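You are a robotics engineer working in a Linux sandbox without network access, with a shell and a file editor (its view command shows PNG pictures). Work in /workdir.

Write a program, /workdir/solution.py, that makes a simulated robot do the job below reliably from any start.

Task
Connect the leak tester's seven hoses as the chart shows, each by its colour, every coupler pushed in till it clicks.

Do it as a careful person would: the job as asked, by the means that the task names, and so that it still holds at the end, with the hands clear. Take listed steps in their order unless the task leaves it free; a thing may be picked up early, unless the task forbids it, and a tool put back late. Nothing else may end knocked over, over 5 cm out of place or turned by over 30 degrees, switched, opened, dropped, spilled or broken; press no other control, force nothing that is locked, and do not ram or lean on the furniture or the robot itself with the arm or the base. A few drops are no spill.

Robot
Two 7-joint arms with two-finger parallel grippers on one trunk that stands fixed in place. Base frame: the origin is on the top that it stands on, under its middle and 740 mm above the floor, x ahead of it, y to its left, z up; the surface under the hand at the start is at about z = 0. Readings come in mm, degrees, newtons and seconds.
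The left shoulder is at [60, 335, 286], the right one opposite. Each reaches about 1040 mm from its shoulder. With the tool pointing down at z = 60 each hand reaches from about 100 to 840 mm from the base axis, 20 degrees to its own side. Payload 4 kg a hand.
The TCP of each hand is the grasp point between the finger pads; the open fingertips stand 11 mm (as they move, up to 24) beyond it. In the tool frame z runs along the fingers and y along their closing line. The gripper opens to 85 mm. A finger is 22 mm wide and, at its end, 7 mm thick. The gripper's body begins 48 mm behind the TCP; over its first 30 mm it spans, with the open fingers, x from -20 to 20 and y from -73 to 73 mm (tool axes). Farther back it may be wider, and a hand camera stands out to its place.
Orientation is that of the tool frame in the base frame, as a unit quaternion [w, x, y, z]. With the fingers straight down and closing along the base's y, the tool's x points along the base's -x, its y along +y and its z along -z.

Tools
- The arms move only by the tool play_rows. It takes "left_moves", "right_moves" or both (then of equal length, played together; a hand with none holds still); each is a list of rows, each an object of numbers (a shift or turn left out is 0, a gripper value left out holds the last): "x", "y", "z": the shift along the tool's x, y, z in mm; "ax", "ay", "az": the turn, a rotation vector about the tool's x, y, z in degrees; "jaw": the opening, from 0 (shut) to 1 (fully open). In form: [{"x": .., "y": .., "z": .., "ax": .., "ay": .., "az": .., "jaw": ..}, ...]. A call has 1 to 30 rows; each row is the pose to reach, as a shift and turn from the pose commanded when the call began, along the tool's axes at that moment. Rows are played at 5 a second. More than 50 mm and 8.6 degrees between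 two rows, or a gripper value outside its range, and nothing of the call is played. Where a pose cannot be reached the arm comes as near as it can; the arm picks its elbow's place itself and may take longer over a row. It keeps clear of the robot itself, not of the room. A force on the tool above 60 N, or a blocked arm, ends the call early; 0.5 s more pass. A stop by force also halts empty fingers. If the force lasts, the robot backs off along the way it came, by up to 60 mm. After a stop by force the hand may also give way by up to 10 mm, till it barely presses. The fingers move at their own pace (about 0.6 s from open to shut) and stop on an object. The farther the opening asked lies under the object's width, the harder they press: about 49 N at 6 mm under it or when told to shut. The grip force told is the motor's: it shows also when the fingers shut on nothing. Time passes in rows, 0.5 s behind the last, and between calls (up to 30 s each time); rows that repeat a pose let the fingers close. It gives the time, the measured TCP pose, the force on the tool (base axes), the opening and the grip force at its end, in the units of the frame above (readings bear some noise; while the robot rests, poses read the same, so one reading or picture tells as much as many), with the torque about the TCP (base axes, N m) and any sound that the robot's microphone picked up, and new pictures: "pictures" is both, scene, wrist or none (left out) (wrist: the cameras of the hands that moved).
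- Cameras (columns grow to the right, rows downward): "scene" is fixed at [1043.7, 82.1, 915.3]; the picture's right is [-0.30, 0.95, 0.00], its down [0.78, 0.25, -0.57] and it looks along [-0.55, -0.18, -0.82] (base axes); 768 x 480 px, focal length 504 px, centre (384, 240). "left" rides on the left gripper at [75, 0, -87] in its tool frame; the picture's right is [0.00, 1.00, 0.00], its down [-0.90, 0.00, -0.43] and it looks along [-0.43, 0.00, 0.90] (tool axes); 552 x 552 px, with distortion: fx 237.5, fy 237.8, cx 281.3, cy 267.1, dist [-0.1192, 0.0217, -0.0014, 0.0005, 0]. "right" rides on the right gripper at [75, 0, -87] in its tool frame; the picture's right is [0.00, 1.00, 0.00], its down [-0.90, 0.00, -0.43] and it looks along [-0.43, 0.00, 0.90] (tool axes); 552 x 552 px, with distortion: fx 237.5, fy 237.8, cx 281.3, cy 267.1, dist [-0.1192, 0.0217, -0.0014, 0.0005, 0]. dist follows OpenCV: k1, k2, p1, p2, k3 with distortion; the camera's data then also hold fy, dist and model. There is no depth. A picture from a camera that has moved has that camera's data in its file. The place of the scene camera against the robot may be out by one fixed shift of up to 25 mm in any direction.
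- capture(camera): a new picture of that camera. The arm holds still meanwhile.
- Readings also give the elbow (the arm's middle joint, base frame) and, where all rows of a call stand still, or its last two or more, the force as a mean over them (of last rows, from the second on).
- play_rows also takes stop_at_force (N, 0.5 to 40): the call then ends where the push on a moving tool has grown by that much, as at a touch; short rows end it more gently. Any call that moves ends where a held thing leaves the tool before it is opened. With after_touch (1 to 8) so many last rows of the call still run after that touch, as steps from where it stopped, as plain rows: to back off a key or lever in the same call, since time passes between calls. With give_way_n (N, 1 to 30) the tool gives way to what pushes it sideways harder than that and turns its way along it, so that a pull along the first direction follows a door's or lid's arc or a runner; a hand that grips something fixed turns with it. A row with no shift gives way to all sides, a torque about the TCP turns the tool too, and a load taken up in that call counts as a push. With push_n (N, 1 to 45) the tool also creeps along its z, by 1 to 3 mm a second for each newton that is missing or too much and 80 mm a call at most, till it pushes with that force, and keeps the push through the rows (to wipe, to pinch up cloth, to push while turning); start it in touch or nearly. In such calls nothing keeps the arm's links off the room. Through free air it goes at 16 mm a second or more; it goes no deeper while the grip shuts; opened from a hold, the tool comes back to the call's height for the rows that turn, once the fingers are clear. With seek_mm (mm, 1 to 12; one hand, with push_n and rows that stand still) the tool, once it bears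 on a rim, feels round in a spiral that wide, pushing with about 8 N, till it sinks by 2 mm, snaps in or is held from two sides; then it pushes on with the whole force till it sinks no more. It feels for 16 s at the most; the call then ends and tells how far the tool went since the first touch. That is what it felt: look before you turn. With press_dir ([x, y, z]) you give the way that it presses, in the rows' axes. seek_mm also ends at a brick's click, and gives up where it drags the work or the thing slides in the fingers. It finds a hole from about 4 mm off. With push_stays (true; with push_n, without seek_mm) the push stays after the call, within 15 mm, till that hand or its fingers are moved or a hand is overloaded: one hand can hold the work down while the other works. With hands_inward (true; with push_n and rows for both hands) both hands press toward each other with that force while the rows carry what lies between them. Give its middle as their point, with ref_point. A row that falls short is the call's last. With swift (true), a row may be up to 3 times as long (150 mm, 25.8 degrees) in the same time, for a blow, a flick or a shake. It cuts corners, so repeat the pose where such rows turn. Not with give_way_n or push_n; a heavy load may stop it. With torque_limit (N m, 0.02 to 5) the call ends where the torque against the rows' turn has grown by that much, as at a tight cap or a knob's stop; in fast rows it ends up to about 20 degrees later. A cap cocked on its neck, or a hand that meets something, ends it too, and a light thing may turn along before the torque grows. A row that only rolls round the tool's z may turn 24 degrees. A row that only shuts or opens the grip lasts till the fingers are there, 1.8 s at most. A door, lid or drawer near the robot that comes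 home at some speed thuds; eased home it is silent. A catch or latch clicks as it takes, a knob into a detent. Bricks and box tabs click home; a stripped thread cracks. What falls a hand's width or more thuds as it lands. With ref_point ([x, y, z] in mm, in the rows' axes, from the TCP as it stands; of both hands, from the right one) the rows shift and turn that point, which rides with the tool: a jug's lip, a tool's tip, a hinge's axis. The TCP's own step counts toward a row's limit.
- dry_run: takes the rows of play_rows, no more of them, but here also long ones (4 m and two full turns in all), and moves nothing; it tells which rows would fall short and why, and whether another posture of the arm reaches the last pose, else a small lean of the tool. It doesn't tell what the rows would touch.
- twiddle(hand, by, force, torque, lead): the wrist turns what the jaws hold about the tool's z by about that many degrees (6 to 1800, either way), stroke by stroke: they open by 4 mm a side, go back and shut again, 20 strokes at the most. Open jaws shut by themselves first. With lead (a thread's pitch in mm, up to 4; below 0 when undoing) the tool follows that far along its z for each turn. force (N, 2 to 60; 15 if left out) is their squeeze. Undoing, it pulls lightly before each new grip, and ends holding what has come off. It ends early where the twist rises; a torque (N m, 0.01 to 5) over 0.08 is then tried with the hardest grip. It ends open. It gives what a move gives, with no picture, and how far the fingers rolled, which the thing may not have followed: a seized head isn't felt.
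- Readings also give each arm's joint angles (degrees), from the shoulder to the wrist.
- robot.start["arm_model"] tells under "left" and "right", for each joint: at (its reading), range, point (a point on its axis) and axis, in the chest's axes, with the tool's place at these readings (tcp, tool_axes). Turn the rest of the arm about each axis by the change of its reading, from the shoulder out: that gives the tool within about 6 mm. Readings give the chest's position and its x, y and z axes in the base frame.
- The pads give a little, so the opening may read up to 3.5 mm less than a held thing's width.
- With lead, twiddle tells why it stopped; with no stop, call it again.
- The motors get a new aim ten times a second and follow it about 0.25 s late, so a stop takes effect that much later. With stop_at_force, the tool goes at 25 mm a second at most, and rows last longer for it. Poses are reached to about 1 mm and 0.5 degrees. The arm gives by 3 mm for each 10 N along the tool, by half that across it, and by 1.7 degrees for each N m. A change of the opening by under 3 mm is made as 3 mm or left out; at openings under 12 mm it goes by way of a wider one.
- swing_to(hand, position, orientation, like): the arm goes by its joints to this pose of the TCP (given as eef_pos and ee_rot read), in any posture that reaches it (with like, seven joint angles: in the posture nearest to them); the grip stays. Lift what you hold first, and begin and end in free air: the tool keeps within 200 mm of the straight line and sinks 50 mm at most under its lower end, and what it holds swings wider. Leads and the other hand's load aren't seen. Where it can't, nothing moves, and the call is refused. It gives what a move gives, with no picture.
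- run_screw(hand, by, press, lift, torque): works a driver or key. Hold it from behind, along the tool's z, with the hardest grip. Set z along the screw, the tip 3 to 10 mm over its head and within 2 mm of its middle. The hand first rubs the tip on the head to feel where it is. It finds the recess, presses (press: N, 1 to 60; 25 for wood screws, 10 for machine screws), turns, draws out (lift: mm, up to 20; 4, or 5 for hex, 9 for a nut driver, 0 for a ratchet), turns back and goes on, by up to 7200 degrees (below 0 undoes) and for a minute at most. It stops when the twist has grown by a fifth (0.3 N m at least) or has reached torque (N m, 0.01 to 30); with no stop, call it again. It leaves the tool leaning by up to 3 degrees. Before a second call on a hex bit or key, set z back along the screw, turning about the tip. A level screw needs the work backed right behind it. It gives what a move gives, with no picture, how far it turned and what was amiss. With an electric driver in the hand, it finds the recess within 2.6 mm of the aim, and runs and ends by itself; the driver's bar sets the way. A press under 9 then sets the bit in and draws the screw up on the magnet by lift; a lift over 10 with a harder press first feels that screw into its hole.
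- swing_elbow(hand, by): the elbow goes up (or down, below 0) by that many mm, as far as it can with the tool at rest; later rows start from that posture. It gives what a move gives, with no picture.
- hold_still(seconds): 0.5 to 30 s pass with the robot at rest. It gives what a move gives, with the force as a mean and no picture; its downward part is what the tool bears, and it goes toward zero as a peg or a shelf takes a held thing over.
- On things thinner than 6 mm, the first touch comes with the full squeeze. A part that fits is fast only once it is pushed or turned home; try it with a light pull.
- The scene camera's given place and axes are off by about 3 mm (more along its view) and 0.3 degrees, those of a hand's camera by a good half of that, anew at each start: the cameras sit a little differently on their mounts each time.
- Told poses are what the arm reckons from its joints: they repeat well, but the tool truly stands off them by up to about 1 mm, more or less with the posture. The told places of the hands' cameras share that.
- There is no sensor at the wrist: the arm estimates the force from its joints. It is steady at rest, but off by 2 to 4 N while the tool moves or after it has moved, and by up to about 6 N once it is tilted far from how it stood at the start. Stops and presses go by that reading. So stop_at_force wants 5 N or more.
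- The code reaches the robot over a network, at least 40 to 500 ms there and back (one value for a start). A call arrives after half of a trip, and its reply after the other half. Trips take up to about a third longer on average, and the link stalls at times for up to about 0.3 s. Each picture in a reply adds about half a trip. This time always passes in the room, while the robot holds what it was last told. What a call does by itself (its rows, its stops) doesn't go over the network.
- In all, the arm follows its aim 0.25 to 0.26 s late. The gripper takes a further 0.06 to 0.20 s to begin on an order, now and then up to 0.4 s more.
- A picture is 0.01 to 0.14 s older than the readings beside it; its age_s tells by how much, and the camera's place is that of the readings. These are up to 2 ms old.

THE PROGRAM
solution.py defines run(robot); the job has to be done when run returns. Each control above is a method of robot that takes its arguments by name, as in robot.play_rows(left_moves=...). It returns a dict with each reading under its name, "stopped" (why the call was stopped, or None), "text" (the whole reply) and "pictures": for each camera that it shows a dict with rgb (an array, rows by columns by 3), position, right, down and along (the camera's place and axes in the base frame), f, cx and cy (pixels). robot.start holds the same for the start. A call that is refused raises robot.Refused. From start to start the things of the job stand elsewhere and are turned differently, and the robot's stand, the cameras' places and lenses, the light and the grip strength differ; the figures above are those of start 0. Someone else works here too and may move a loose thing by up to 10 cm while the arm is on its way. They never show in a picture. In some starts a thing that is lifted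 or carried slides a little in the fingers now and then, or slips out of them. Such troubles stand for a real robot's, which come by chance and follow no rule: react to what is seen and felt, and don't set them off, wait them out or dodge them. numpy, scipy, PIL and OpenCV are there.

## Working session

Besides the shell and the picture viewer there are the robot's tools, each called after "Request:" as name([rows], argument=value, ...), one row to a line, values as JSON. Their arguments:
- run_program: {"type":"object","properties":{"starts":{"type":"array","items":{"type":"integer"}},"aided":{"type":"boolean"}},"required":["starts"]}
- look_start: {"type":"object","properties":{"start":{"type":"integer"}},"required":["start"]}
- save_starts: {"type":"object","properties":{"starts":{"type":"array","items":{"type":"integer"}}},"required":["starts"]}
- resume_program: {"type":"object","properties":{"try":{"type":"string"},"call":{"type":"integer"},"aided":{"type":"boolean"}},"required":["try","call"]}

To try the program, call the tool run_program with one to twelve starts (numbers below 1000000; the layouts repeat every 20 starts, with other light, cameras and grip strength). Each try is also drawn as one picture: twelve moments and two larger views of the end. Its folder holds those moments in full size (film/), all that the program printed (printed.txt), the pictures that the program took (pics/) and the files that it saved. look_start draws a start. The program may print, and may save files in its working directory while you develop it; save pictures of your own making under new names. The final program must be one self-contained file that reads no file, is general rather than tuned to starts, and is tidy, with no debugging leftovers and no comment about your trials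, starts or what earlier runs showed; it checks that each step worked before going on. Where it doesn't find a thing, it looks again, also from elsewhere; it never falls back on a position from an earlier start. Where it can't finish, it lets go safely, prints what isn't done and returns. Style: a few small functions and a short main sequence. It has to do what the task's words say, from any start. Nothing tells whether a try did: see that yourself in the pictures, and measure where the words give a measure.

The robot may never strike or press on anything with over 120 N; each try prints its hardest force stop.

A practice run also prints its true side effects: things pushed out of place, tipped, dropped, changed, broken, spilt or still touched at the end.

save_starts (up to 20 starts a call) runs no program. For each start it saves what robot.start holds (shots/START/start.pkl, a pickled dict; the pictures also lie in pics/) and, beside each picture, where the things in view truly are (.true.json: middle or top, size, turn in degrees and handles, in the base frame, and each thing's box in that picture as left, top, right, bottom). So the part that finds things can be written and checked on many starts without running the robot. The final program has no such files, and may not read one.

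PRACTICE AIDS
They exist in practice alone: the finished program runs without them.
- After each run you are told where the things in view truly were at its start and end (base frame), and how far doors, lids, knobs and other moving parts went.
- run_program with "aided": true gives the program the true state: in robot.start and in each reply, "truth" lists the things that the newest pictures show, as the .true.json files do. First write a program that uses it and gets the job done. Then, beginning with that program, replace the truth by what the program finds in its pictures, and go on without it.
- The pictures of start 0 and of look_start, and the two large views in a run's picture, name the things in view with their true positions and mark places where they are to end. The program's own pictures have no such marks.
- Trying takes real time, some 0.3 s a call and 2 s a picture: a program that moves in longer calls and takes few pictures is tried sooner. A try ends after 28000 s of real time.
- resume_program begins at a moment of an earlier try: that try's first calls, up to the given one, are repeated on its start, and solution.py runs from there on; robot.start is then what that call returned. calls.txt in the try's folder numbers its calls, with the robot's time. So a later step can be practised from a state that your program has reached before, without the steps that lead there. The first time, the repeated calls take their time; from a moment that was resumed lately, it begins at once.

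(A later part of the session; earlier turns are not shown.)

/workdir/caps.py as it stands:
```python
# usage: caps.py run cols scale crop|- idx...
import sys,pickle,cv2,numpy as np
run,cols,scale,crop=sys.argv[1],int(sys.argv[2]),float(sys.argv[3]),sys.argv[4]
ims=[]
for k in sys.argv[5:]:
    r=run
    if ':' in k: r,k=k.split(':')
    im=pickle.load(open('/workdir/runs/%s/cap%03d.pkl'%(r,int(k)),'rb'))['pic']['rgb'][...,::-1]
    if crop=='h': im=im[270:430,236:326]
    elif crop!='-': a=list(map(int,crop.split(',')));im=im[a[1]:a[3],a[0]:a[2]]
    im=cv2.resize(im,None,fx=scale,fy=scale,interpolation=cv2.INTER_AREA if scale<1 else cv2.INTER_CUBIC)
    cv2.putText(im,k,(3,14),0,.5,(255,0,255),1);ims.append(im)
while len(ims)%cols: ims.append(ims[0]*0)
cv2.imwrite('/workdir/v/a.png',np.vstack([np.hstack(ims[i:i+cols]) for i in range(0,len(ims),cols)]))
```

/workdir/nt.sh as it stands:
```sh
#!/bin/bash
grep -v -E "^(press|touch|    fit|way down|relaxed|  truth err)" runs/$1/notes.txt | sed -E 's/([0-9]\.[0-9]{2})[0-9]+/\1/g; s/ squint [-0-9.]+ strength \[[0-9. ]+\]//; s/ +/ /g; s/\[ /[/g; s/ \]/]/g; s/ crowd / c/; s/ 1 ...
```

Request:
run_program(starts=[20,21,22,23,24,25,26,27,28,29,30,31])

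```text
start 20: the program ran to its end; ended at 1454 s after 796 calls; force stops 0; side effects: none; picture: runs/020_start20/film.png
truly, at the start (base frame, mm): blue hose middle [358.0, -405.0, 4.0]; blue coupler middle [272.0, -349.0, 8.0], turned 42.0 degrees; blue coupler middle [310.0, -314.0, 8.0], turned 42.0 degrees; white hose middle [334.0, -336.0, 5.0]; white coupler middle [260.0, -265.0, 8.0], turned 32.0 degrees; white coupler middle [303.0, -239.0, 8.0], turned 30.0 degrees; black hose middle [442.0, -185.0, 4.0]; black coupler middle [356.0, -130.0, 8.0], turned 43.0 degrees; black coupler middle [393.0, -95.0, 8.0], turned 43.0 degrees; green hose middle [546.0, -88.0, 4.0]; green coupler middle [457.0, -38.0, 8.0], turned 46.0 degrees; green coupler middle [493.0, 0.0, 8.0], turned 46.0 degrees; orange hose middle [669.0, 1.0, 4.0]; orange coupler middle [567.0, -1.0, 8.0], turned 76.0 degrees; orange coupler middle [579.0, 49.0, 8.0], turned 76.0 degrees; yellow hose middle [743.0, 78.0, 6.0]
truly, at the end (base frame, mm): blue hose middle [286.0, -286.0, 34.0]; blue coupler middle [179.0, -258.0, 50.0], turned 45.0 degrees; blue coupler middle [261.0, -176.0, 50.0], turned 46.0 degrees; white hose middle [327.0, -247.0, 37.0]; white coupler middle [220.0, -217.0, 50.0], turned 46.0 degrees; white coupler middle [297.0, -140.0, 50.0], turned 43.0 degrees; black hose middle [426.0, -150.0, 33.0]; black coupler middle [335.0, -103.0, 49.0], turned 45.0 degrees; black coupler middle [376.0, -62.0, 50.0], turned 45.0 degrees; green hose middle [519.0, -53.0, 32.0]; green coupler middle [412.0, -25.0, 50.0], turned 46.0 degrees; green coupler middle [490.0, 53.0, 50.0], turned 46.0 degrees; orange hose middle [574.0, 9.0, 38.0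]; orange coupler middle [450.0, 12.0, 50.0], turned 47.0 degrees; orange coupler middle [568.0, 130.0, 50.0], turned 43.0 degrees; yellow hose middle [644.0, 106.0, 40.0]
not connected: [] tries 26 pops 0

start 21: the program ran to its end; ended at 1072 s after 561 calls; force stops 0; side effects: none; picture: runs/020_start21/film.png
truly, at the start (base frame, mm): blue hose middle [377.0, -346.0, 3.0]; blue coupler middle [273.0, -340.0, 8.0], turned 72.0 degrees; blue coupler middle [292.0, -291.0, 8.0], turned 72.0 degrees; white hose middle [471.0, -326.0, 5.0]; white coupler middle [387.0, -271.0, 8.0], turned 43.0 degrees; white coupler middle [416.0, -239.0, 9.0], turned 46.0 degrees; black hose middle [434.0, -235.0, 4.0]; black coupler middle [343.0, -188.0, 8.0], turned 47.0 degrees; black coupler middle [378.0, -149.0, 8.0], turned 48.0 degrees; green hose middle [488.0, -141.0, 4.0]; green coupler middle [432.0, -55.0, 8.0], turned 19.0 degrees; green coupler middle [481.0, -39.0, 8.0], turned 19.0 degrees; orange hose middle [659.0, -59.0, 3.0]; orange coupler middle [578.0, 4.0, 8.0], turned 38.0 degrees; orange coupler middle [619.0, 35.0, 8.0], turned 38.0 degrees; yellow hose middle [746.0, 14.0, 4.0]
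truly, at the end (base frame, mm): blue hose middle [287.0, -285.0, 32.0]; blue coupler middle [179.0, -258.0, 49.0], turned 45.0 degrees; blue coupler middle [261.0, -176.0, 50.0], turned 45.0 degrees; white hose middle [303.0, -209.0, 80.0]; white coupler middle [220.0, -217.0, 50.0], turned 46.0 degrees; white coupler middle [299.0, -140.0, 50.0], turned 46.0 degrees; black hose middle [422.0, -148.0, 34.0]; black coupler middle [335.0, -103.0, 50.0], turned 44.0 degrees; black coupler middle [376.0, -62.0, 50.0], turned 45.0 degrees; green hose middle [520.0, -53.0, 33.0]; green coupler middle [413.0, -25.0, 49.0], turned 45.0 degrees; green coupler middle [490.0, 53.0, 50.0], turned 45.0 degrees; orange hose middle [572.0, 8.0, 34.0]; orange coupler middle [449.0, 12.0, 50.0], turned 46.0 degrees; orange coupler middle [568.0, 130.0, 49.0], turned 45.0 degrees; yellow hose middle [650.0, 88.0, 31.0]
not connected: [] tries 16 pops 0

start 22: the program ran to its end; ended at 2200 s after 1197 calls; force stops 1, the hardest at 61 N; side effects: none; picture: runs/020_start22/film.png
truly, at the start (base frame, mm): blue hose middle [215.0, -416.0, 3.0]; blue coupler middle [161.0, -328.0, 8.0], turned 17.0 degrees; blue coupler middle [211.0, -313.0, 8.0], turned 17.0 degrees; white hose middle [448.0, -297.0, 9.0]; white coupler middle [347.0, -288.0, 8.0], turned 70.0 degrees; white coupler middle [361.0, -245.0, 8.0], turned 73.0 degrees; black hose middle [493.0, -271.0, 21.0]; black coupler middle [451.0, -179.0, 8.0], turned 30.0 degrees; black coupler middle [489.0, -174.0, 10.0], turned 92.0 degrees; green hose middle [453.0, -194.0, 4.0]; green coupler middle [366.0, -141.0, 8.0], turned 41.0 degrees; green coupler middle [403.0, -103.0, 8.0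], turned 44.0 degrees; orange hose middle [545.0, -84.0, 3.0]; orange coupler middle [461.0, -27.0, 8.0], turned 41.0 degrees; orange coupler middle [500.0, 7.0, 8.0], turned 41.0 degrees; yellow hose middle [713.0, 58.0, 3.0]
truly, at the end (base frame, mm): blue hose middle [288.0, -285.0, 34.0]; blue coupler middle [179.0, -258.0, 49.0], turned 45.0 degrees; blue coupler middle [261.0, -176.0, 50.0], turned 44.0 degrees; white hose middle [325.0, -247.0, 31.0]; white coupler middle [220.0, -217.0, 50.0], turned 46.0 degrees; white coupler middle [298.0, -140.0, 49.0], turned 45.0 degrees; black hose middle [424.0, -154.0, 33.0]; black coupler middle [335.0, -103.0, 50.0], turned 45.0 degrees; black coupler middle [379.0, -64.0, 49.0], turned 47.0 degrees; green hose middle [433.0, -35.0, 55.0]; green coupler middle [412.0, -26.0, 50.0], turned 42.0 degrees; green coupler middle [490.0, 52.0, 50.0], turned 43.0 degrees; orange hose middle [573.0, 9.0, 34.0]; orange coupler middle [449.0, 12.0, 49.0], turned 44.0 degrees; orange coupler middle [568.0, 130.0, 50.0], turned 44.0 degrees; yellow hose middle [650.0, 86.0, 36.0]
not connected: [5] tries 39 pops 0

start 23: the program ran to its end; ended at 1044 s after 605 calls; force stops 0; side effects: none; picture: runs/020_start23/film.png
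truly, at the start (base frame, mm): blue hose middle [843.0, -154.0, 3.0]; blue coupler middle [754.0, -206.0, 8.0], turned 105.0 degrees; blue coupler middle [741.0, -156.0, 8.0], turned 105.0 degrees; white hose middle [668.0, -28.0, 5.0]; white coupler middle [655.0, -132.0, 8.0], turned 159.0 degrees; white coupler middle [611.0, -110.0, 8.0], turned 159.0 degrees; black hose middle [656.0, 47.0, 5.0]; black coupler middle [578.0, -14.0, 8.0], turned 113.0 degrees; black coupler middle [554.0, 25.0, 8.0], turned 115.0 degrees; green hose middle [515.0, 142.0, 7.0]; green coupler middle [475.0, 51.0, 8.0], turned 143.0 degrees; green coupler middle [434.0, 82.0, 8.0], turned 143.0 degrees; orange hose middle [585.0, 226.0, 3.0]; orange coupler middle [541.0, 133.0, 8.0], turned 140.0 degrees; orange coupler middle [502.0, 166.0, 8.0], turned 140.0 degrees; yellow hose middle [549.0, 304.0, 3.0]
truly, at the end (base frame, mm): blue hose middle [664.0, -176.0, 108.0]; blue coupler middle [682.0, -245.0, 51.0], turned 137.0 degrees; blue coupler middle [601.0, -163.0, 51.0], turned 134.0 degrees; white hose middle [673.0, -99.0, 36.0]; white coupler middle [641.0, -204.0, 50.0], turned 136.0 degrees; white coupler middle [565.0, -126.0, 49.0], turned 136.0 degrees; black hose middle [578.0, -3.0, 32.0]; black coupler middle [527.0, -90.0, 49.0], turned 134.0 degrees; black coupler middle [486.0, -49.0, 49.0], turned 136.0 degrees; green hose middle [479.0, 93.0, 31.0]; green coupler middle [449.0, -12.0, 49.0], turned 135.0 degrees; green coupler middle [372.0, 66.0, 50.0], turned 134.0 degrees; orange hose middle [417.0, 147.0, 36.0]; orange coupler middle [412.0, 25.0, 49.0], turned 135.0 degrees; orange coupler middle [294.0, 143.0, 50.0], turned 134.0 degrees;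 yellow hose middle [338.0, 220.0, 36.0]
not connected: [] tries 17 pops 0

start 24: the program ran to its end; ended at 1056 s after 594 calls; force stops 0; side effects: none; picture: runs/020_start24/film.png
truly, at the start (base frame, mm): blue hose middle [312.0, -379.0, 3.0]; blue coupler middle [232.0, -314.0, 8.0], turned 36.0 degrees; blue coupler middle [274.0, -283.0, 8.0], turned 36.0 degrees; white hose middle [393.0, -354.0, 4.0]; white coupler middle [345.0, -263.0, 8.0], turned 13.0 degrees; white coupler middle [396.0, -251.0, 8.0], turned 13.0 degrees; black hose middle [495.0, -164.0, 5.0]; black coupler middle [391.0, -151.0, 8.0], turned 69.0 degrees; black coupler middle [412.0, -106.0, 9.0], turned 69.0 degrees; green hose middle [549.0, -137.0, 5.0]; green coupler middle [474.0, -75.0, 8.0], turned 36.0 degrees; green coupler middle [504.0, -42.0, 8.0], turned 37.0 degrees; orange hose middle [631.0, -55.0, 4.0]; orange coupler middle [534.0, -20.0, 8.0], turned 56.0 degrees; orange coupler middle [564.0, 23.0, 8.0], turned 56.0 degrees; yellow hose middle [694.0, -15.0, 4.0]
truly, at the end (base frame, mm): blue hose middle [288.0, -285.0, 36.0]; blue coupler middle [179.0, -258.0, 50.0], turned 45.0 degrees; blue coupler middle [261.0, -176.0, 50.0], turned 45.0 degrees; white hose middle [325.0, -247.0, 32.0]; white coupler middle [220.0, -217.0, 50.0], turned 46.0 degrees; white coupler middle [298.0, -139.0, 50.0], turned 45.0 degrees; black hose middle [439.0, -122.0, 32.0]; black coupler middle [335.0, -103.0, 50.0], turned 45.0 degrees; black coupler middle [376.0, -61.0, 50.0], turned 46.0 degrees; green hose middle [511.0, -61.0, 35.0]; green coupler middle [413.0, -26.0, 50.0], turned 45.0 degrees; green coupler middle [490.0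, 53.0, 50.0], turned 44.0 degrees; orange hose middle [573.0, 9.0, 36.0]; orange coupler middle [449.0, 12.0, 50.0], turned 45.0 degrees; orange coupler middle [568.0, 130.0, 50.0], turned 44.0 degrees; yellow hose middle [651.0, 87.0, 37.0]
not connected: [] tries 21 pops 0

start 25: the program ran to its end; ended at 1068 s after 557 calls; force stops 0; side effects: none; picture: runs/020_start25/film.png
truly, at the start (base frame, mm): blue hose middle [223.0, -411.0, 3.0]; blue coupler middle [170.0, -323.0, 8.0], turned 16.0 degrees; blue coupler middle [220.0, -308.0, 8.0], turned 16.0 degrees; white hose middle [447.0, -336.0, 3.0]; white coupler middle [371.0, -267.0, 8.0], turned 33.0 degrees; white coupler middle [414.0, -239.0, 8.0], turned 33.0 degrees; black hose middle [427.0, -224.0, 4.0]; black coupler middle [333.0, -175.0, 8.0], turned 23.0 degrees; black coupler middle [381.0, -155.0, 8.0], turned 23.0 degrees; green hose middle [527.0, -143.0, 4.0]; green coupler middle [437.0, -93.0, 8.0], turned 46.0 degrees; green coupler middle [473.0, -56.0, 8.0], turned 46.0 degrees; orange hose middle [653.0, -96.0, 3.0]; orange coupler middle [585.0, -20.0, 8.0], turned 27.0 degrees; orange coupler middle [631.0, 4.0, 8.0], turned 27.0 degrees; yellow hose middle [736.0, 36.0, 3.0]
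truly, at the end (base frame, mm): blue hose middle [288.0, -285.0, 36.0]; blue coupler middle [179.0, -258.0, 50.0], turned 45.0 degrees; blue coupler middle [261.0, -176.0, 49.0], turned 45.0 degrees; white hose middle [325.0, -247.0, 32.0]; white coupler middle [220.0, -217.0, 50.0], turned 46.0 degrees; white coupler middle [298.0, -139.0, 50.0], turned 45.0 degrees; black hose middle [441.0, -114.0, 41.0]; black coupler middle [335.0, -103.0, 50.0], turned 45.0 degrees; black coupler middle [376.0, -62.0, 50.0], turned 45.0 degrees; green hose middle [520.0, -52.0, 33.0]; green coupler middle [412.0, -25.0, 50.0], turned 45.0 degrees; green coupler middle [490.0, 53.0, 50.0], turned 44.0 degrees; orange hose middle [573.0, 10.0, 34.0]; orange coupler middle [449.0, 12.0, 49.0], turned 45.0 degrees; orange coupler middle [568.0, 131.0, 50.0], turned 44.0 degrees; yellow hose middle [642.0, 81.0, 36.0]
not connected: [] tries 16 pops 0

start 26: the program ran to its end; ended at 1190 s after 629 calls; force stops 0; side effects: none; picture: runs/020_start26/film.png
truly, at the start (base frame, mm): blue hose middle [355.0, -329.0, 4.0]; blue coupler middle [253.0, -329.0, 8.0], turned 75.0 degrees; blue coupler middle [266.0, -278.0, 8.0], turned 75.0 degrees; white hose middle [469.0, -323.0, 3.0]; white coupler middle [376.0, -280.0, 8.0], turned 50.0 degrees; white coupler middle [408.0, -240.0, 8.0], turned 51.0 degrees; black hose middle [512.0, -239.0, 4.0]; black coupler middle [426.0, -183.0, 8.0], turned 42.0 degrees; black coupler middle [465.0, -148.0, 8.0], turned 42.0 degrees; green hose middle [506.0, -124.0, 4.0]; green coupler middle [422.0, -64.0, 8.0], turned 40.0 degrees; green coupler middle [462.0, -31.0, 8.0], turned 40.0 degrees;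 orange hose middle [589.0, -79.0, 3.0]; orange coupler middle [538.0, 10.0, 8.0], turned 15.0 degrees; orange coupler middle [589.0, 23.0, 8.0], turned 15.0 degrees; yellow hose middle [753.0, -26.0, 3.0]
truly, at the end (base frame, mm): blue hose middle [288.0, -284.0, 33.0]; blue coupler middle [179.0, -258.0, 49.0], turned 45.0 degrees; blue coupler middle [261.0, -176.0, 50.0], turned 44.0 degrees; white hose middle [292.0, -206.0, 48.0]; white coupler middle [220.0, -217.0, 50.0], turned 45.0 degrees; white coupler middle [298.0, -140.0, 49.0], turned 46.0 degrees; black hose middle [426.0, -150.0, 32.0]; black coupler middle [335.0, -103.0, 49.0], turned 44.0 degrees; black coupler middle [376.0, -62.0, 50.0], turned 46.0 degrees; green hose middle [520.0, -52.0, 32.0]; green coupler middle [413.0, -25.0, 49.0], turned 44.0 degrees; green coupler middle [490.0, 53.0, 50.0], turned 45.0 degrees; orange hose middle [573.0, 10.0, 35.0]; orange coupler middle [449.0, 12.0, 50.0], turned 45.0 degrees; orange coupler middle [568.0, 130.0, 50.0], turned 44.0 degrees; yellow hose middle [651.0, 87.0, 36.0]
not connected: [] tries 20 pops 0

start 27: the program ran to its end; ended at 1941 s after 919 calls; force stops 0; side effects: none; picture: runs/020_start27/film.png
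truly, at the start (base frame, mm): blue hose middle [300.0, -358.0, 3.0]; blue coupler middle [197.0, -349.0, 8.0], turned 70.0 degrees; blue coupler middle [215.0, -300.0, 8.0], turned 70.0 degrees; white hose middle [421.0, -353.0, 5.0]; white coupler middle [346.0, -281.0, 8.0], turned 32.0 degrees; white coupler middle [399.0, -252.0, 9.0], turned 26.0 degrees; black hose middle [399.0, -261.0, 4.0]; black coupler middle [315.0, -204.0, 8.0], turned 39.0 degrees; black coupler middle [353.0, -168.0, 8.0], turned 41.0 degrees; green hose middle [485.0, -187.0, 4.0]; green coupler middle [400.0, -129.0, 8.0], turned 41.0 degrees; green coupler middle [440.0, -95.0, 8.0], turned 41.0 degrees; orange hose middle [678.0, -8.0, 5.0]; orange coupler middle [574.0, 3.0, 8.0], turned 72.0 degrees; orange coupler middle [593.0, 41.0, 9.0], turned 75.0 degrees; yellow hose middle [712.0, 44.0, 6.0]
truly, at the end (base frame, mm): blue hose middle [287.0, -286.0, 34.0]; blue coupler middle [179.0, -258.0, 50.0], turned 44.0 degrees; blue coupler middle [261.0, -176.0, 50.0], turned 45.0 degrees; white hose middle [327.0, -245.0, 31.0]; white coupler middle [220.0, -217.0, 50.0], turned 46.0 degrees; white coupler middle [298.0, -140.0, 50.0], turned 44.0 degrees; black hose middle [408.0, -159.0, 35.0]; black coupler middle [334.0, -103.0, 50.0], turned 44.0 degrees; black coupler middle [375.0, -62.0, 50.0], turned 43.0 degrees; green hose middle [521.0, -52.0, 34.0]; green coupler middle [413.0, -25.0, 49.0], turned 45.0 degrees; green coupler middle [490.0, 53.0, 50.0], turned 45.0 degrees; orange hose middle [564.0, 52.0, 31.0]; orange coupler middle [450.0, 12.0, 50.0], turned -133.0 degrees; orange coupler middle [568.0, 131.0, 51.0], turned -135.0 degrees; yellow hose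 middle [648.0, 83.0, 42.0]
not connected: [] tries 35 pops 0

start 28: the program ran to its end; ended at 1235 s after 607 calls; force stops 0; side effects: none; picture: runs/020_start28/film.png
truly, at the start (base frame, mm): blue hose middle [386.0, -392.0, 3.0]; blue coupler middle [286.0, -370.0, 8.0], turned 62.0 degrees; blue coupler middle [310.0, -324.0, 8.0], turned 62.0 degrees; white hose middle [377.0, -296.0, 4.0]; white coupler middle [314.0, -215.0, 8.0], turned 23.0 degrees; white coupler middle [361.0, -194.0, 8.0], turned 24.0 degrees; black hose middle [469.0, -221.0, 4.0]; black coupler middle [393.0, -152.0, 8.0], turned 33.0 degrees; black coupler middle [437.0, -123.0, 8.0], turned 33.0 degrees; green hose middle [609.0, -103.0, 4.0]; green coupler middle [507.0, -92.0, 8.0], turned 69.0 degrees; green coupler middle [525.0, -44.0, 8.0], turned 69.0 degrees; orange hose middle [676.0, -39.0, 3.0]; orange coupler middle [582.0, -1.0, 8.0], turned 54.0 degrees; orange coupler middle [612.0, 40.0, 8.0], turned 54.0 degrees; yellow hose middle [767.0, 11.0, 3.0]
truly, at the end (base frame, mm): blue hose middle [287.0, -285.0, 34.0]; blue coupler middle [179.0, -258.0, 49.0], turned 44.0 degrees; blue coupler middle [261.0, -176.0, 50.0], turned 45.0 degrees; white hose middle [325.0, -247.0, 30.0]; white coupler middle [220.0, -217.0, 50.0], turned 46.0 degrees; white coupler middle [298.0, -140.0, 49.0], turned 46.0 degrees; black hose middle [426.0, -150.0, 33.0]; black coupler middle [335.0, -103.0, 49.0], turned 44.0 degrees; black coupler middle [376.0, -62.0, 50.0], turned 45.0 degrees; green hose middle [519.0, -54.0, 33.0]; green coupler middle [412.0, -25.0, 50.0], turned 45.0 degrees; green coupler middle [490.0, 53.0, 49.0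], turned 46.0 degrees; orange hose middle [533.0, 26.0, 79.0]; orange coupler middle [449.0, 12.0, 51.0], turned 45.0 degrees; orange coupler middle [567.0, 130.0, 50.0], turned 43.0 degrees; yellow hose middle [651.0, 87.0, 35.0]
not connected: [] tries 19 pops 0

start 29: the program ran to its end; ended at 918 s after 538 calls; force stops 0; side effects: none; picture: runs/020_start29/film.png
truly, at the start (base frame, mm): blue hose middle [396.0, -421.0, 3.0]; blue coupler middle [300.0, -386.0, 8.0], turned 56.0 degrees; blue coupler middle [329.0, -344.0, 8.0], turned 53.0 degrees; white hose middle [388.0, -330.0, 4.0]; white coupler middle [314.0, -258.0, 8.0], turned 30.0 degrees; white coupler middle [359.0, -231.0, 8.0], turned 31.0 degrees; black hose middle [476.0, -238.0, 7.0]; black coupler middle [396.0, -186.0, 9.0], turned -115.0 degrees; black coupler middle [428.0, -154.0, 8.0], turned -157.0 degrees; green hose middle [510.0, -153.0, 3.0]; green coupler middle [454.0, -69.0, 8.0], turned 18.0 degrees; green coupler middle [503.0, -49.0, 8.0], turned 17.0 degrees; orange hose middle [655.0, 24.0, 3.0]; orange coupler middle [553.0, 18.0, 8.0], turned 78.0 degrees; orange coupler middle [562.0, 69.0, 8.0], turned 79.0 degrees; yellow hose middle [716.0, -66.0, 4.0]
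truly, at the end (base frame, mm): blue hose middle [288.0, -285.0, 36.0]; blue coupler middle [179.0, -258.0, 50.0], turned 45.0 degrees; blue coupler middle [261.0, -176.0, 50.0], turned 45.0 degrees; white hose middle [325.0, -247.0, 31.0]; white coupler middle [220.0, -217.0, 50.0], turned 46.0 degrees; white coupler middle [298.0, -140.0, 49.0], turned 46.0 degrees; black hose middle [424.0, -146.0, 42.0]; black coupler middle [335.0, -103.0, 49.0], turned -133.0 degrees; black coupler middle [376.0, -62.0, 50.0], turned -135.0 degrees; green hose middle [520.0, -53.0, 35.0]; green coupler middle [412.0, -25.0, 50.0], turned 44.0 degrees; green coupler middle [490.0, 53.0, 50.0], turned 45.0 degrees; orange hose middle [572.0, 8.0, 36.0]; orange coupler middle [449.0, 12.0, 50.0], turned 46.0 degrees; orange coupler middle [568.0, 130.0, 50.0], turned 45.0 degrees; yellow hose middle [652.0, 89.0, 35.0]
not connected: [] tries 15 pops 0

start 30: the program ran to its end; ended at 1131 s after 605 calls; force stops 0; side effects: none; picture: runs/020_start30/film.png
truly, at the start (base frame, mm): blue hose middle [304.0, -381.0, 3.0]; blue coupler middle [203.0, -360.0, 8.0], turned 64.0 degrees; blue coupler middle [226.0, -314.0, 8.0], turned 64.0 degrees; white hose middle [375.0, -253.0, 4.0]; white coupler middle [273.0, -248.0, 8.0], turned 73.0 degrees; white coupler middle [288.0, -199.0, 8.0], turned 72.0 degrees; black hose middle [427.0, -207.0, 10.0]; black coupler middle [389.0, -116.0, 8.0], turned -150.0 degrees; black coupler middle [433.0, -114.0, 9.0], turned 168.0 degrees; green hose middle [547.0, -123.0, 4.0]; green coupler middle [473.0, -52.0, 8.0], turned 31.0 degrees; green coupler middle [518.0, -25.0, 8.0], turned 31.0 degrees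; orange hose middle [627.0, -9.0, 3.0]; orange coupler middle [533.0, 30.0, 8.0], turned 55.0 degrees; orange coupler middle [562.0, 72.0, 8.0], turned 55.0 degrees; yellow hose middle [742.0, -22.0, 4.0]
truly, at the end (base frame, mm): blue hose middle [287.0, -285.0, 33.0]; blue coupler middle [179.0, -258.0, 49.0], turned 44.0 degrees; blue coupler middle [261.0, -176.0, 50.0], turned 45.0 degrees; white hose middle [327.0, -244.0, 29.0]; white coupler middle [221.0, -218.0, 49.0], turned 45.0 degrees; white coupler middle [298.0, -139.0, 50.0], turned 45.0 degrees; black hose middle [419.0, -150.0, 44.0]; black coupler middle [335.0, -103.0, 51.0], turned -133.0 degrees; black coupler middle [376.0, -62.0, 50.0], turned -136.0 degrees; green hose middle [520.0, -53.0, 33.0]; green coupler middle [412.0, -25.0, 49.0], turned 45.0 degrees; green coupler middle [490.0, 53.0, 50.0], turned 45.0 degrees; orange hose middle [573.0, 9.0, 35.0]; orange coupler middle [450.0, 12.0, 50.0], turned 45.0 degrees; orange coupler middle [568.0, 130.0, 50.0], turned 43.0 degrees; yellow hose middle [637.0, 99.0, 70.0]
not connected: [] tries 19 pops 0

start 31: the program ran to its end; ended at 902 s after 536 calls; force stops 0; side effects: none; picture: runs/020_start31/film.png
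truly, at the start (base frame, mm): blue hose middle [702.0, -489.0, 6.0]; blue coupler middle [604.0, -462.0, 8.0], turned 60.0 degrees; blue coupler middle [630.0, -415.0, 9.0], turned 56.0 degrees; white hose middle [643.0, -419.0, 4.0]; white coupler middle [545.0, -390.0, 8.0], turned 58.0 degrees; white coupler middle [572.0, -345.0, 8.0], turned 59.0 degrees; black hose middle [660.0, -226.0, 4.0]; black coupler middle [561.0, -250.0, 8.0], turned 89.0 degrees; black coupler middle [561.0, -198.0, 8.0], turned 89.0 degrees; green hose middle [659.0, -150.0, 4.0]; green coupler middle [557.0, -133.0, 8.0], turned 66.0 degrees; green coupler middle [579.0, -86.0, 8.0], turned 66.0 degrees; orange hose middle [734.0, -5.0, 3.0]; orange coupler middle [638.0, -39.0, 8.0], turned 94.0 degrees; orange coupler middle [634.0, 13.0, 8.0], turned 94.0 degrees; yellow hose middle [712.0, 97.0, 3.0]
truly, at the end (base frame, mm): blue hose middle [541.0, -384.0, 68.0]; blue coupler middle [509.0, -456.0, 51.0], turned 92.0 degrees; blue coupler middle [510.0, -339.0, 50.0], turned 91.0 degrees; white hose middle [605.0, -342.0, 34.0]; white coupler middle [509.0, -398.0, 50.0], turned 91.0 degrees; white coupler middle [509.0, -288.0, 50.0], turned 90.0 degrees; black hose middle [607.0, -206.0, 35.0]; black coupler middle [509.0, -236.0, 50.0], turned 90.0 degrees; black coupler middle [509.0, -178.0, 50.0], turned 90.0 degrees; green hose middle [604.0, -70.0, 31.0]; green coupler middle [509.0, -126.0, 50.0], turned 90.0 degrees; green coupler middle [509.0, -16.0, 50.0], turned 89.0 degrees; orange hose middle [599.0, 10.0, 37.0]; orange coupler middle [509.0, -73.0, 50.0], turned 91.0 degrees; orange coupler middle [509.0, 94.0, 50.0], turned 89.0 degrees; yellow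 hose middle [599.0, 119.0, 37.0]
not connected: [] tries 15 pops 0
```

```bash
cd /workdir; cp -r src old/src_v5; ./nt.sh 020_start22 | cut -c1-330; grep -c leant runs/020_start*/log.txt | tr '\n' ' '; grep -h -E "thud|pop|crack" runs/020_start*/log.txt | cut -c1-200 | head
```

```text
== red 0|[4,8] [129 752 8]y-1 [129 699 8]y-2|p 13 l [inf inf] [0 -4 0 -2] c1|p 11 l [inf inf] [0 -4 0 -2] c0|p 11 Sl [5.3 11.4] [25 0 -20 1] c0|shut [-0.4 -0. -0.7] 3.4|lay down 75 639 0 6|!! regrip
== red 1|[22,26] [78 630 8]y18 [96 762 8]y-23|PLUGGED 11
== red 0|[55,59] [97 744 8]y-55|p 13 l [inf inf] [0 -4 0 -2] c0|p 13 Sr [8.1 6.4] [-25 0 30 1] c0|shut [0.2 -0. -0.2] 3.4|lay down 75 669 -25 6.6|!! regrip
== red 1|[77,81] [77 689 8]y-37|PLUGGED 13
== yellow 0|[113,117] [98 543 8]y22 [78 591 8]y22|PLUGGED 9
== yellow 0|[152,156] [73 581 8]y-31|PLUGGED 12
== orange 0|[187,191] [67 361 8]y-4 [70 413 8]y-4|PLUGGED 10
== orange 0|[225,229] [94 425 8]y48|PLUGGED 7
== green 0|[259,263] [80 213 8]y-4 [80 267 8]y-1|PLUGGED 8
== green 0|[297,301] [84 265 8]y53|PLUGGED 6
== black 0|[331,335] [185 413 8]y-54 [146 385 8]y-59|PLUGGED 4
== black 0|[367,371] [181 382 8]y-85|p 5 r [19.4 5.3] [0 0 10 1] c0|[373] hover [0.8 -3.] 1 0.58|slid [0.6 0.4 0.4] [-1.3 -2.2 -1.3]|[378] hover [0.5 -6.6] -5 0.56|shut [-0.2 0.7 0.3] 15.6|[390] port [2.9 -1.5] 0.85|!! has not clicked yet
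== black 1|[411,415] [34 280 46]y5t-18|p 5 78 r [27.6 1.7] [0 0 10 0] c0.8|[417] hover [3. -1.3] 1 0.72|shut [0.4 -0.1 -0.1] 15.6|!! has not clicked yet
== black 2|[438,442] [33 280 45]y7t-20|p 5 78 r [28.8 2.3] [0 8 20 0] c0|[445] hover [4.3 -1.7] 1 0.65|shut [0.1 -0.4 -0.1] 15.6|!! has not clicked yet
== black 3|[467,471] [34 280 46]y5t-18|p 5 78 r [27.8 3.3] [0 8 5 0] c0.2|[473] hover [2.8 -1.7] 1 0.78|shut [-0.1 -0.1 -0.2] 15.2|!! has not clicked yet
== black 4|[493,497] [35 279 47]y2t-10|p 5 78 r [33.3 2.7] [0 8 5 0] c0.3|[499] hover [1.8 -0.7] 1 0.78|shut [0. -0. 0.] 15.2|!! has not clicked yet
== black 5|[519,523] [34 279 46]y5t-20|p 5 78 r [29.2 4.9] [0 16 10 0] c0.3|[526] hover [3.2 -1.8] 2 0.73|shut [-0.5 -0.5 -0.4] 15.2|!! has not clicked yet
== black 6|[548,552] [34 279 47]y5t-18|p 5 78 r [32.7 2.4] [0 8 10 0] c0.2|[555] hover [2.8 -1.3] 1 0.74|shut [0.1 -0.1 0.2] 15.2|!! has not clicked yet
== black 7|[576,580] [34 279 47]y2t-14|p 5 78 r [34.9 2.6] [0 8 20 0] c0.2|[583] hover [3.2 -0.8] 1 0.65|shut [0.3 -0.8 0.2] 15.2|!! has not clicked yet
== black 8|[605,609] [33 280 45]y5t-22|p 5 78 r [33.5 2.2] [0 8 5 0] c0.2|[611] hover [3.2 -1.5] 1 0.77|shut [-0.1 -0.7 -0.3] 15.2|!! has not clicked yet
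== black 9|[631,635] [33 279 45]y3t-20|p 5 78 r [32. 2.7] [0 0 20 0] c0.2|[637] hover [3.5 -0.5] 1 0.63|shut [-0.1 -0.6 -0.5] 15.6|!! has not clicked yet
== black 10|[657,661] [34 279 47]y5t-18|p 5 78 r [33.6 4.8] [0 0 30 0] c0|[664] hover [4.8 -0.8] 1 0.6|shut [0.3 -0.1 -0.3] 16|!! has not clicked yet
== black 11|[686,690] [35 279 47]y2t-12|p 5 78 r [34.6 2.5] [0 8 5 0] c0.1|[692] hover [2.2 -1.] 0 0.76|shut [0.3 -0.3 -0.4] 15.2|!! has not clicked yet
== black 12|[712,716] [34 279 46]y3t-18|p 5 78 r [29.7 2.1] [0 0 20 0] c0|[719] hover [4.2 -1.] 0 0.61|shut [-0. -0.5 -0.3] 15.6|!! has not clicked yet
== black 13|[740,744] [35 279 47]y2t-10|p 5 78 r [33.9 3.9] [0 8 5 0] c0.3|[746] hover [1.8 -1.] 1 0.79|shut [0.2 -0.8 -0.4] 15.2|!! has not clicked yet
== white 0|[766,770] [172 102 8]y28 [150 142 8]y32|PLUGGED 1
== white 0|[801,805] [79 146 8]y-34|PLUGGED 3
== blue 0|[834,838] [92 -23 8]y-28 [67 -70 8]y-28|PLUGGED 2
== blue 0|[872,876] [89 -16 8]y44|PLUGGED 0
== black 14|[905,909] [34 279 46]y2t-14|p 5 78 r [34.4 1.9] [0 0 5 0] c0.3|[911] hover [2.2 -0.3] 1 0.76|shut [-0.6 -0.1 -0.6] 15.6|!! has not clicked yet
== black 15|[931,935] [34 279 46]y3t-16|p 5 78 r [32.9 1.5] [0 0 10 0] c0.2|[937] hover [2.3 -0.8] 1 0.72|shut [0.4 -0.9 -0.9] 15.6|!! has not clicked yet
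== black 16|[957,961] [34 279 45]y3t-18|p 5 78 r [32.2 2.2] [0 0 10 0] c0.3|[963] hover [3. -0.5] 1 0.73|shut [0.2 0.2 -0.] 15.6|!! has not clicked yet
== black 17|[983,987] [34 278 46]y3t-14|p 5 78 r [29.5 2.4] [0 0 20 0] c0.1|[989] hover [4. -0.2] 1 0.64|shut [-0.1 0.2 0.1] 15.6|!! has not clicked yet
== black 18|[1010,1014] [34 279 45]y3t-18|p 5 78 r [32.8 1.9] [0 0 20 0] c0|[1016] hover [4.2 -1.] 1 0.64|shut [-0.1 -0.6 -0.4] 16|!! has not clicked yet
== black 19|[1037,1041] [33 280 45]y6t-20|p 5 78 r [29.9 4.7] [0 8 20 0] c0.2|[1044] hover [4.5 -1.8] 1 0.64|shut [0.1 -0.7 -0.3] 15.2|!! has not clicked yet
== black 20|[1066,1070] [33 279 46]y5t-18|p 5 78 r [31.6 2.6] [0 8 5 0] c0.2|[1072] hover [2.7 -1.] 1 0.77|shut [0.2 -0.2 0.1] 15.2|!! has not clicked yet
== black 21|[1092,1096] [34 279 47]y3t-16|p 5 78 r [28.6 1.8] [0 8 10 0] c0.2|[1098] hover [2.5 -1.] 2 0.74|shut [0.3 -0.3 0.1] 15.2|!! has not clicked yet
== black 22|[1119,1123] [34 279 46]y3t-16|p 5 78 r [33.8 4.2] [0 0 0 0] c0.2|[1125] hover [2.3 -0.5] 1 0.76|shut [0.4 -0.6 -0.1] 15.6|!! has not clicked yet
== black 23|[1145,1149] [33 278 45]y3t-20|p 5 78 r [35.2 2.7] [0 0 10 0] c0.2|[1151] hover [2.8 -0.5] 0 0.7|shut [-0.3 -0.6 0.] 15.6|!! has not clicked yet
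== black 24|[1171,1175] [34 279 46]y3t-20|p 5 78 r [32.1 2.1] [0 0 5 0] c0.2|[1177] hover [2.2 -1.] 0 0.75|shut [-0.6 0.1 -0.3] 15.6|!! has not clicked yet|not connected: [5] tries 39 pops 0|
runs/020_start20/log.txt:0 runs/020_start21/log.txt:0 runs/020_start22/log.txt:0 runs/020_start23/log.txt:0 runs/020_start24/log.txt:0 runs/020_start25/log.txt:0 runs/020_start26/log.txt:0 runs/020_start27/log.txt:0 runs/020_start28/log.txt:0 runs/020_start29/log.txt:0 runs/020_start30/log.txt:0 runs/020_start31/log.txt:0 
```

```bash
cd /workdir && awk '/^== black 0/{n++} n==2' runs/020_start22/notes.txt | grep -E "^(touch|press|==)" | head -42 | cut -c1-130; grep -E "^(39[0-9]|40[0-9]) " runs/020_start22/log.txt | cut -c1-200 | tail -3; grep -E "6[01](\.[0-9])? N" runs/020_start22/log.txt | cut -c1-260; python caps.py 020_start22 4 0.9 60,100,500,420 331 367 390 411 415 417 1171 1177
```

```text
== black 0 698.5
touch 0 6.5 depth 0.4 [0.2 6.5] [ 0 -1  0] F [10  1 -1]
touch 0 -1 depth 4.1 [-0.4 -0.7] [ 0 -1  0] F [ 9 -1 -1]
press depth 5.9 [-0.4 -0.6] [0 0 0] F [ 8  0 -1] 5
press depth 6.9 [-0.4 -0.9] [0 0 0] F [16 -2 -2] 5
press depth 7.4 [-0.3 -0.9] [0 0 0] F [21 -1 -1] 5
press depth 7.8 [-0.6 -0.6] [0 0 0] F [27 -3 -1] 5
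press depth 8.1 [-0.7 -0.7] [0 0 0] F [28 -3 -1] 4
press depth 8.4 [-0.5 -0.8] [0 0 0] F [27 -3 -1] 3
press depth 8.2 [ 0.1 -1.1] [0 0 0] F [27 -3 -1] 2
press depth 8.2 [-0.1 -1. ] [0 0 0] F [27 -3 -2] 1
press depth 8.3 [-0.3 -1.1] [0 0 0] F [27 -3  0] 0
== black 1 777.5
press depth 0.3 [-1.   0.5] [0 0 0] F [10 -3  1] 5
press depth 0.6 [-1.4  0.8] [ 0 -1 -1] F [20 -4  1] 5
press depth 1.0 [-1.1  0.1] [0 0 0] F [26 -4  1] 5
press depth 1.3 [-1.1  0.4] [0 0 0] F [25 -3  0] 4
press depth 1.7 [-1.6  0.4] [0 0 0] F [25 -3 -1] 3
press depth 1.8 [-1.6  0.5] [0 0 0] F [25 -3 -1] 2
press depth 1.9 [-1.6  0.4] [0 0 0] F [24 -3 -2] 1
press depth 2.1 [-1.6  0.3] [0 0 0] F [23 -3 -1] 0
== black 2 824.9
press depth -0.8 [-1.6  0.3] [ 0  0 -1] F [ 9 -3 -1] 5
press depth -0.7 [-1.6  0.5] [ 0 -1  0] F [19 -4 -1] 5
press depth -0.5 [-1.6  0.1] [ 0  0 -1] F [24 -4 -1] 5
press depth -0.3 [-1.6  0.3] [0 0 0] F [25 -4 -1] 4
press depth -0.2 [-1.3  0.1] [0 0 0] F [23 -4 -1] 3
press depth 1.3 [-1.5  0.3] [0 0 0] F [22 -4 -1] 2
press depth 1.3 [-1.4  0.3] [0 0 0] F [28 -3 -2] 2
press depth 1.4 [-1.5  0.3] [0 0 0] F [28 -4 -1] 1
press depth 1.4 [-1.5  0.3] [0 0 0] F [28 -4 -1] 0
== black 3 877.1
press depth 0.5 [-1.4  0.4] [ 0 -1  0] F [10 -3 -1] 5
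press depth 0.7 [-1.7  0.4] [ 0  0 -1] F [22 -3 -1] 5
press depth 0.8 [-1.6  0.4] [ 0 -1  0] F [28 -2 -1] 5
press depth 1.0 [-1.3  0.3] [0 0 0] F [28 -2 -1] 4
press depth 1.5 [-1.5  0.5] [0 0 0] F [26 -3 -1] 3
press depth 2.1 [-1.4  0.4] [0 0 0] F [26 -3 -1] 2
press depth 2.2 [-1.4  0.1] [0 0 0] F [26 -3  0] 1
press depth 2.3 [-1.7  0.1] [0 0 0] F [26 -4 -1] 0
== black 4 928.7
press depth 0.5 [-1.9  0.4] [0 0 0] F [10 -5  0] 5
407 play_ r 772.4 [ 45.  276.2 119.4] [ 33  30   5 106 -16  48 -62] [ 0.1  0.  -1.4] 30.0  []
408 play_ r 773.5 [ 44.4 275.3 119.2] [ 33  30   5 106 -16  48 -62] [ 0.5  0.6 -1.2] 60.0  []
409 play_ r 777.5 [ 44.5 275.6 200.3] [ 34  23   6 100 -14  61 -66] [-0.8  0.8 -1.5] 60.0  []
```

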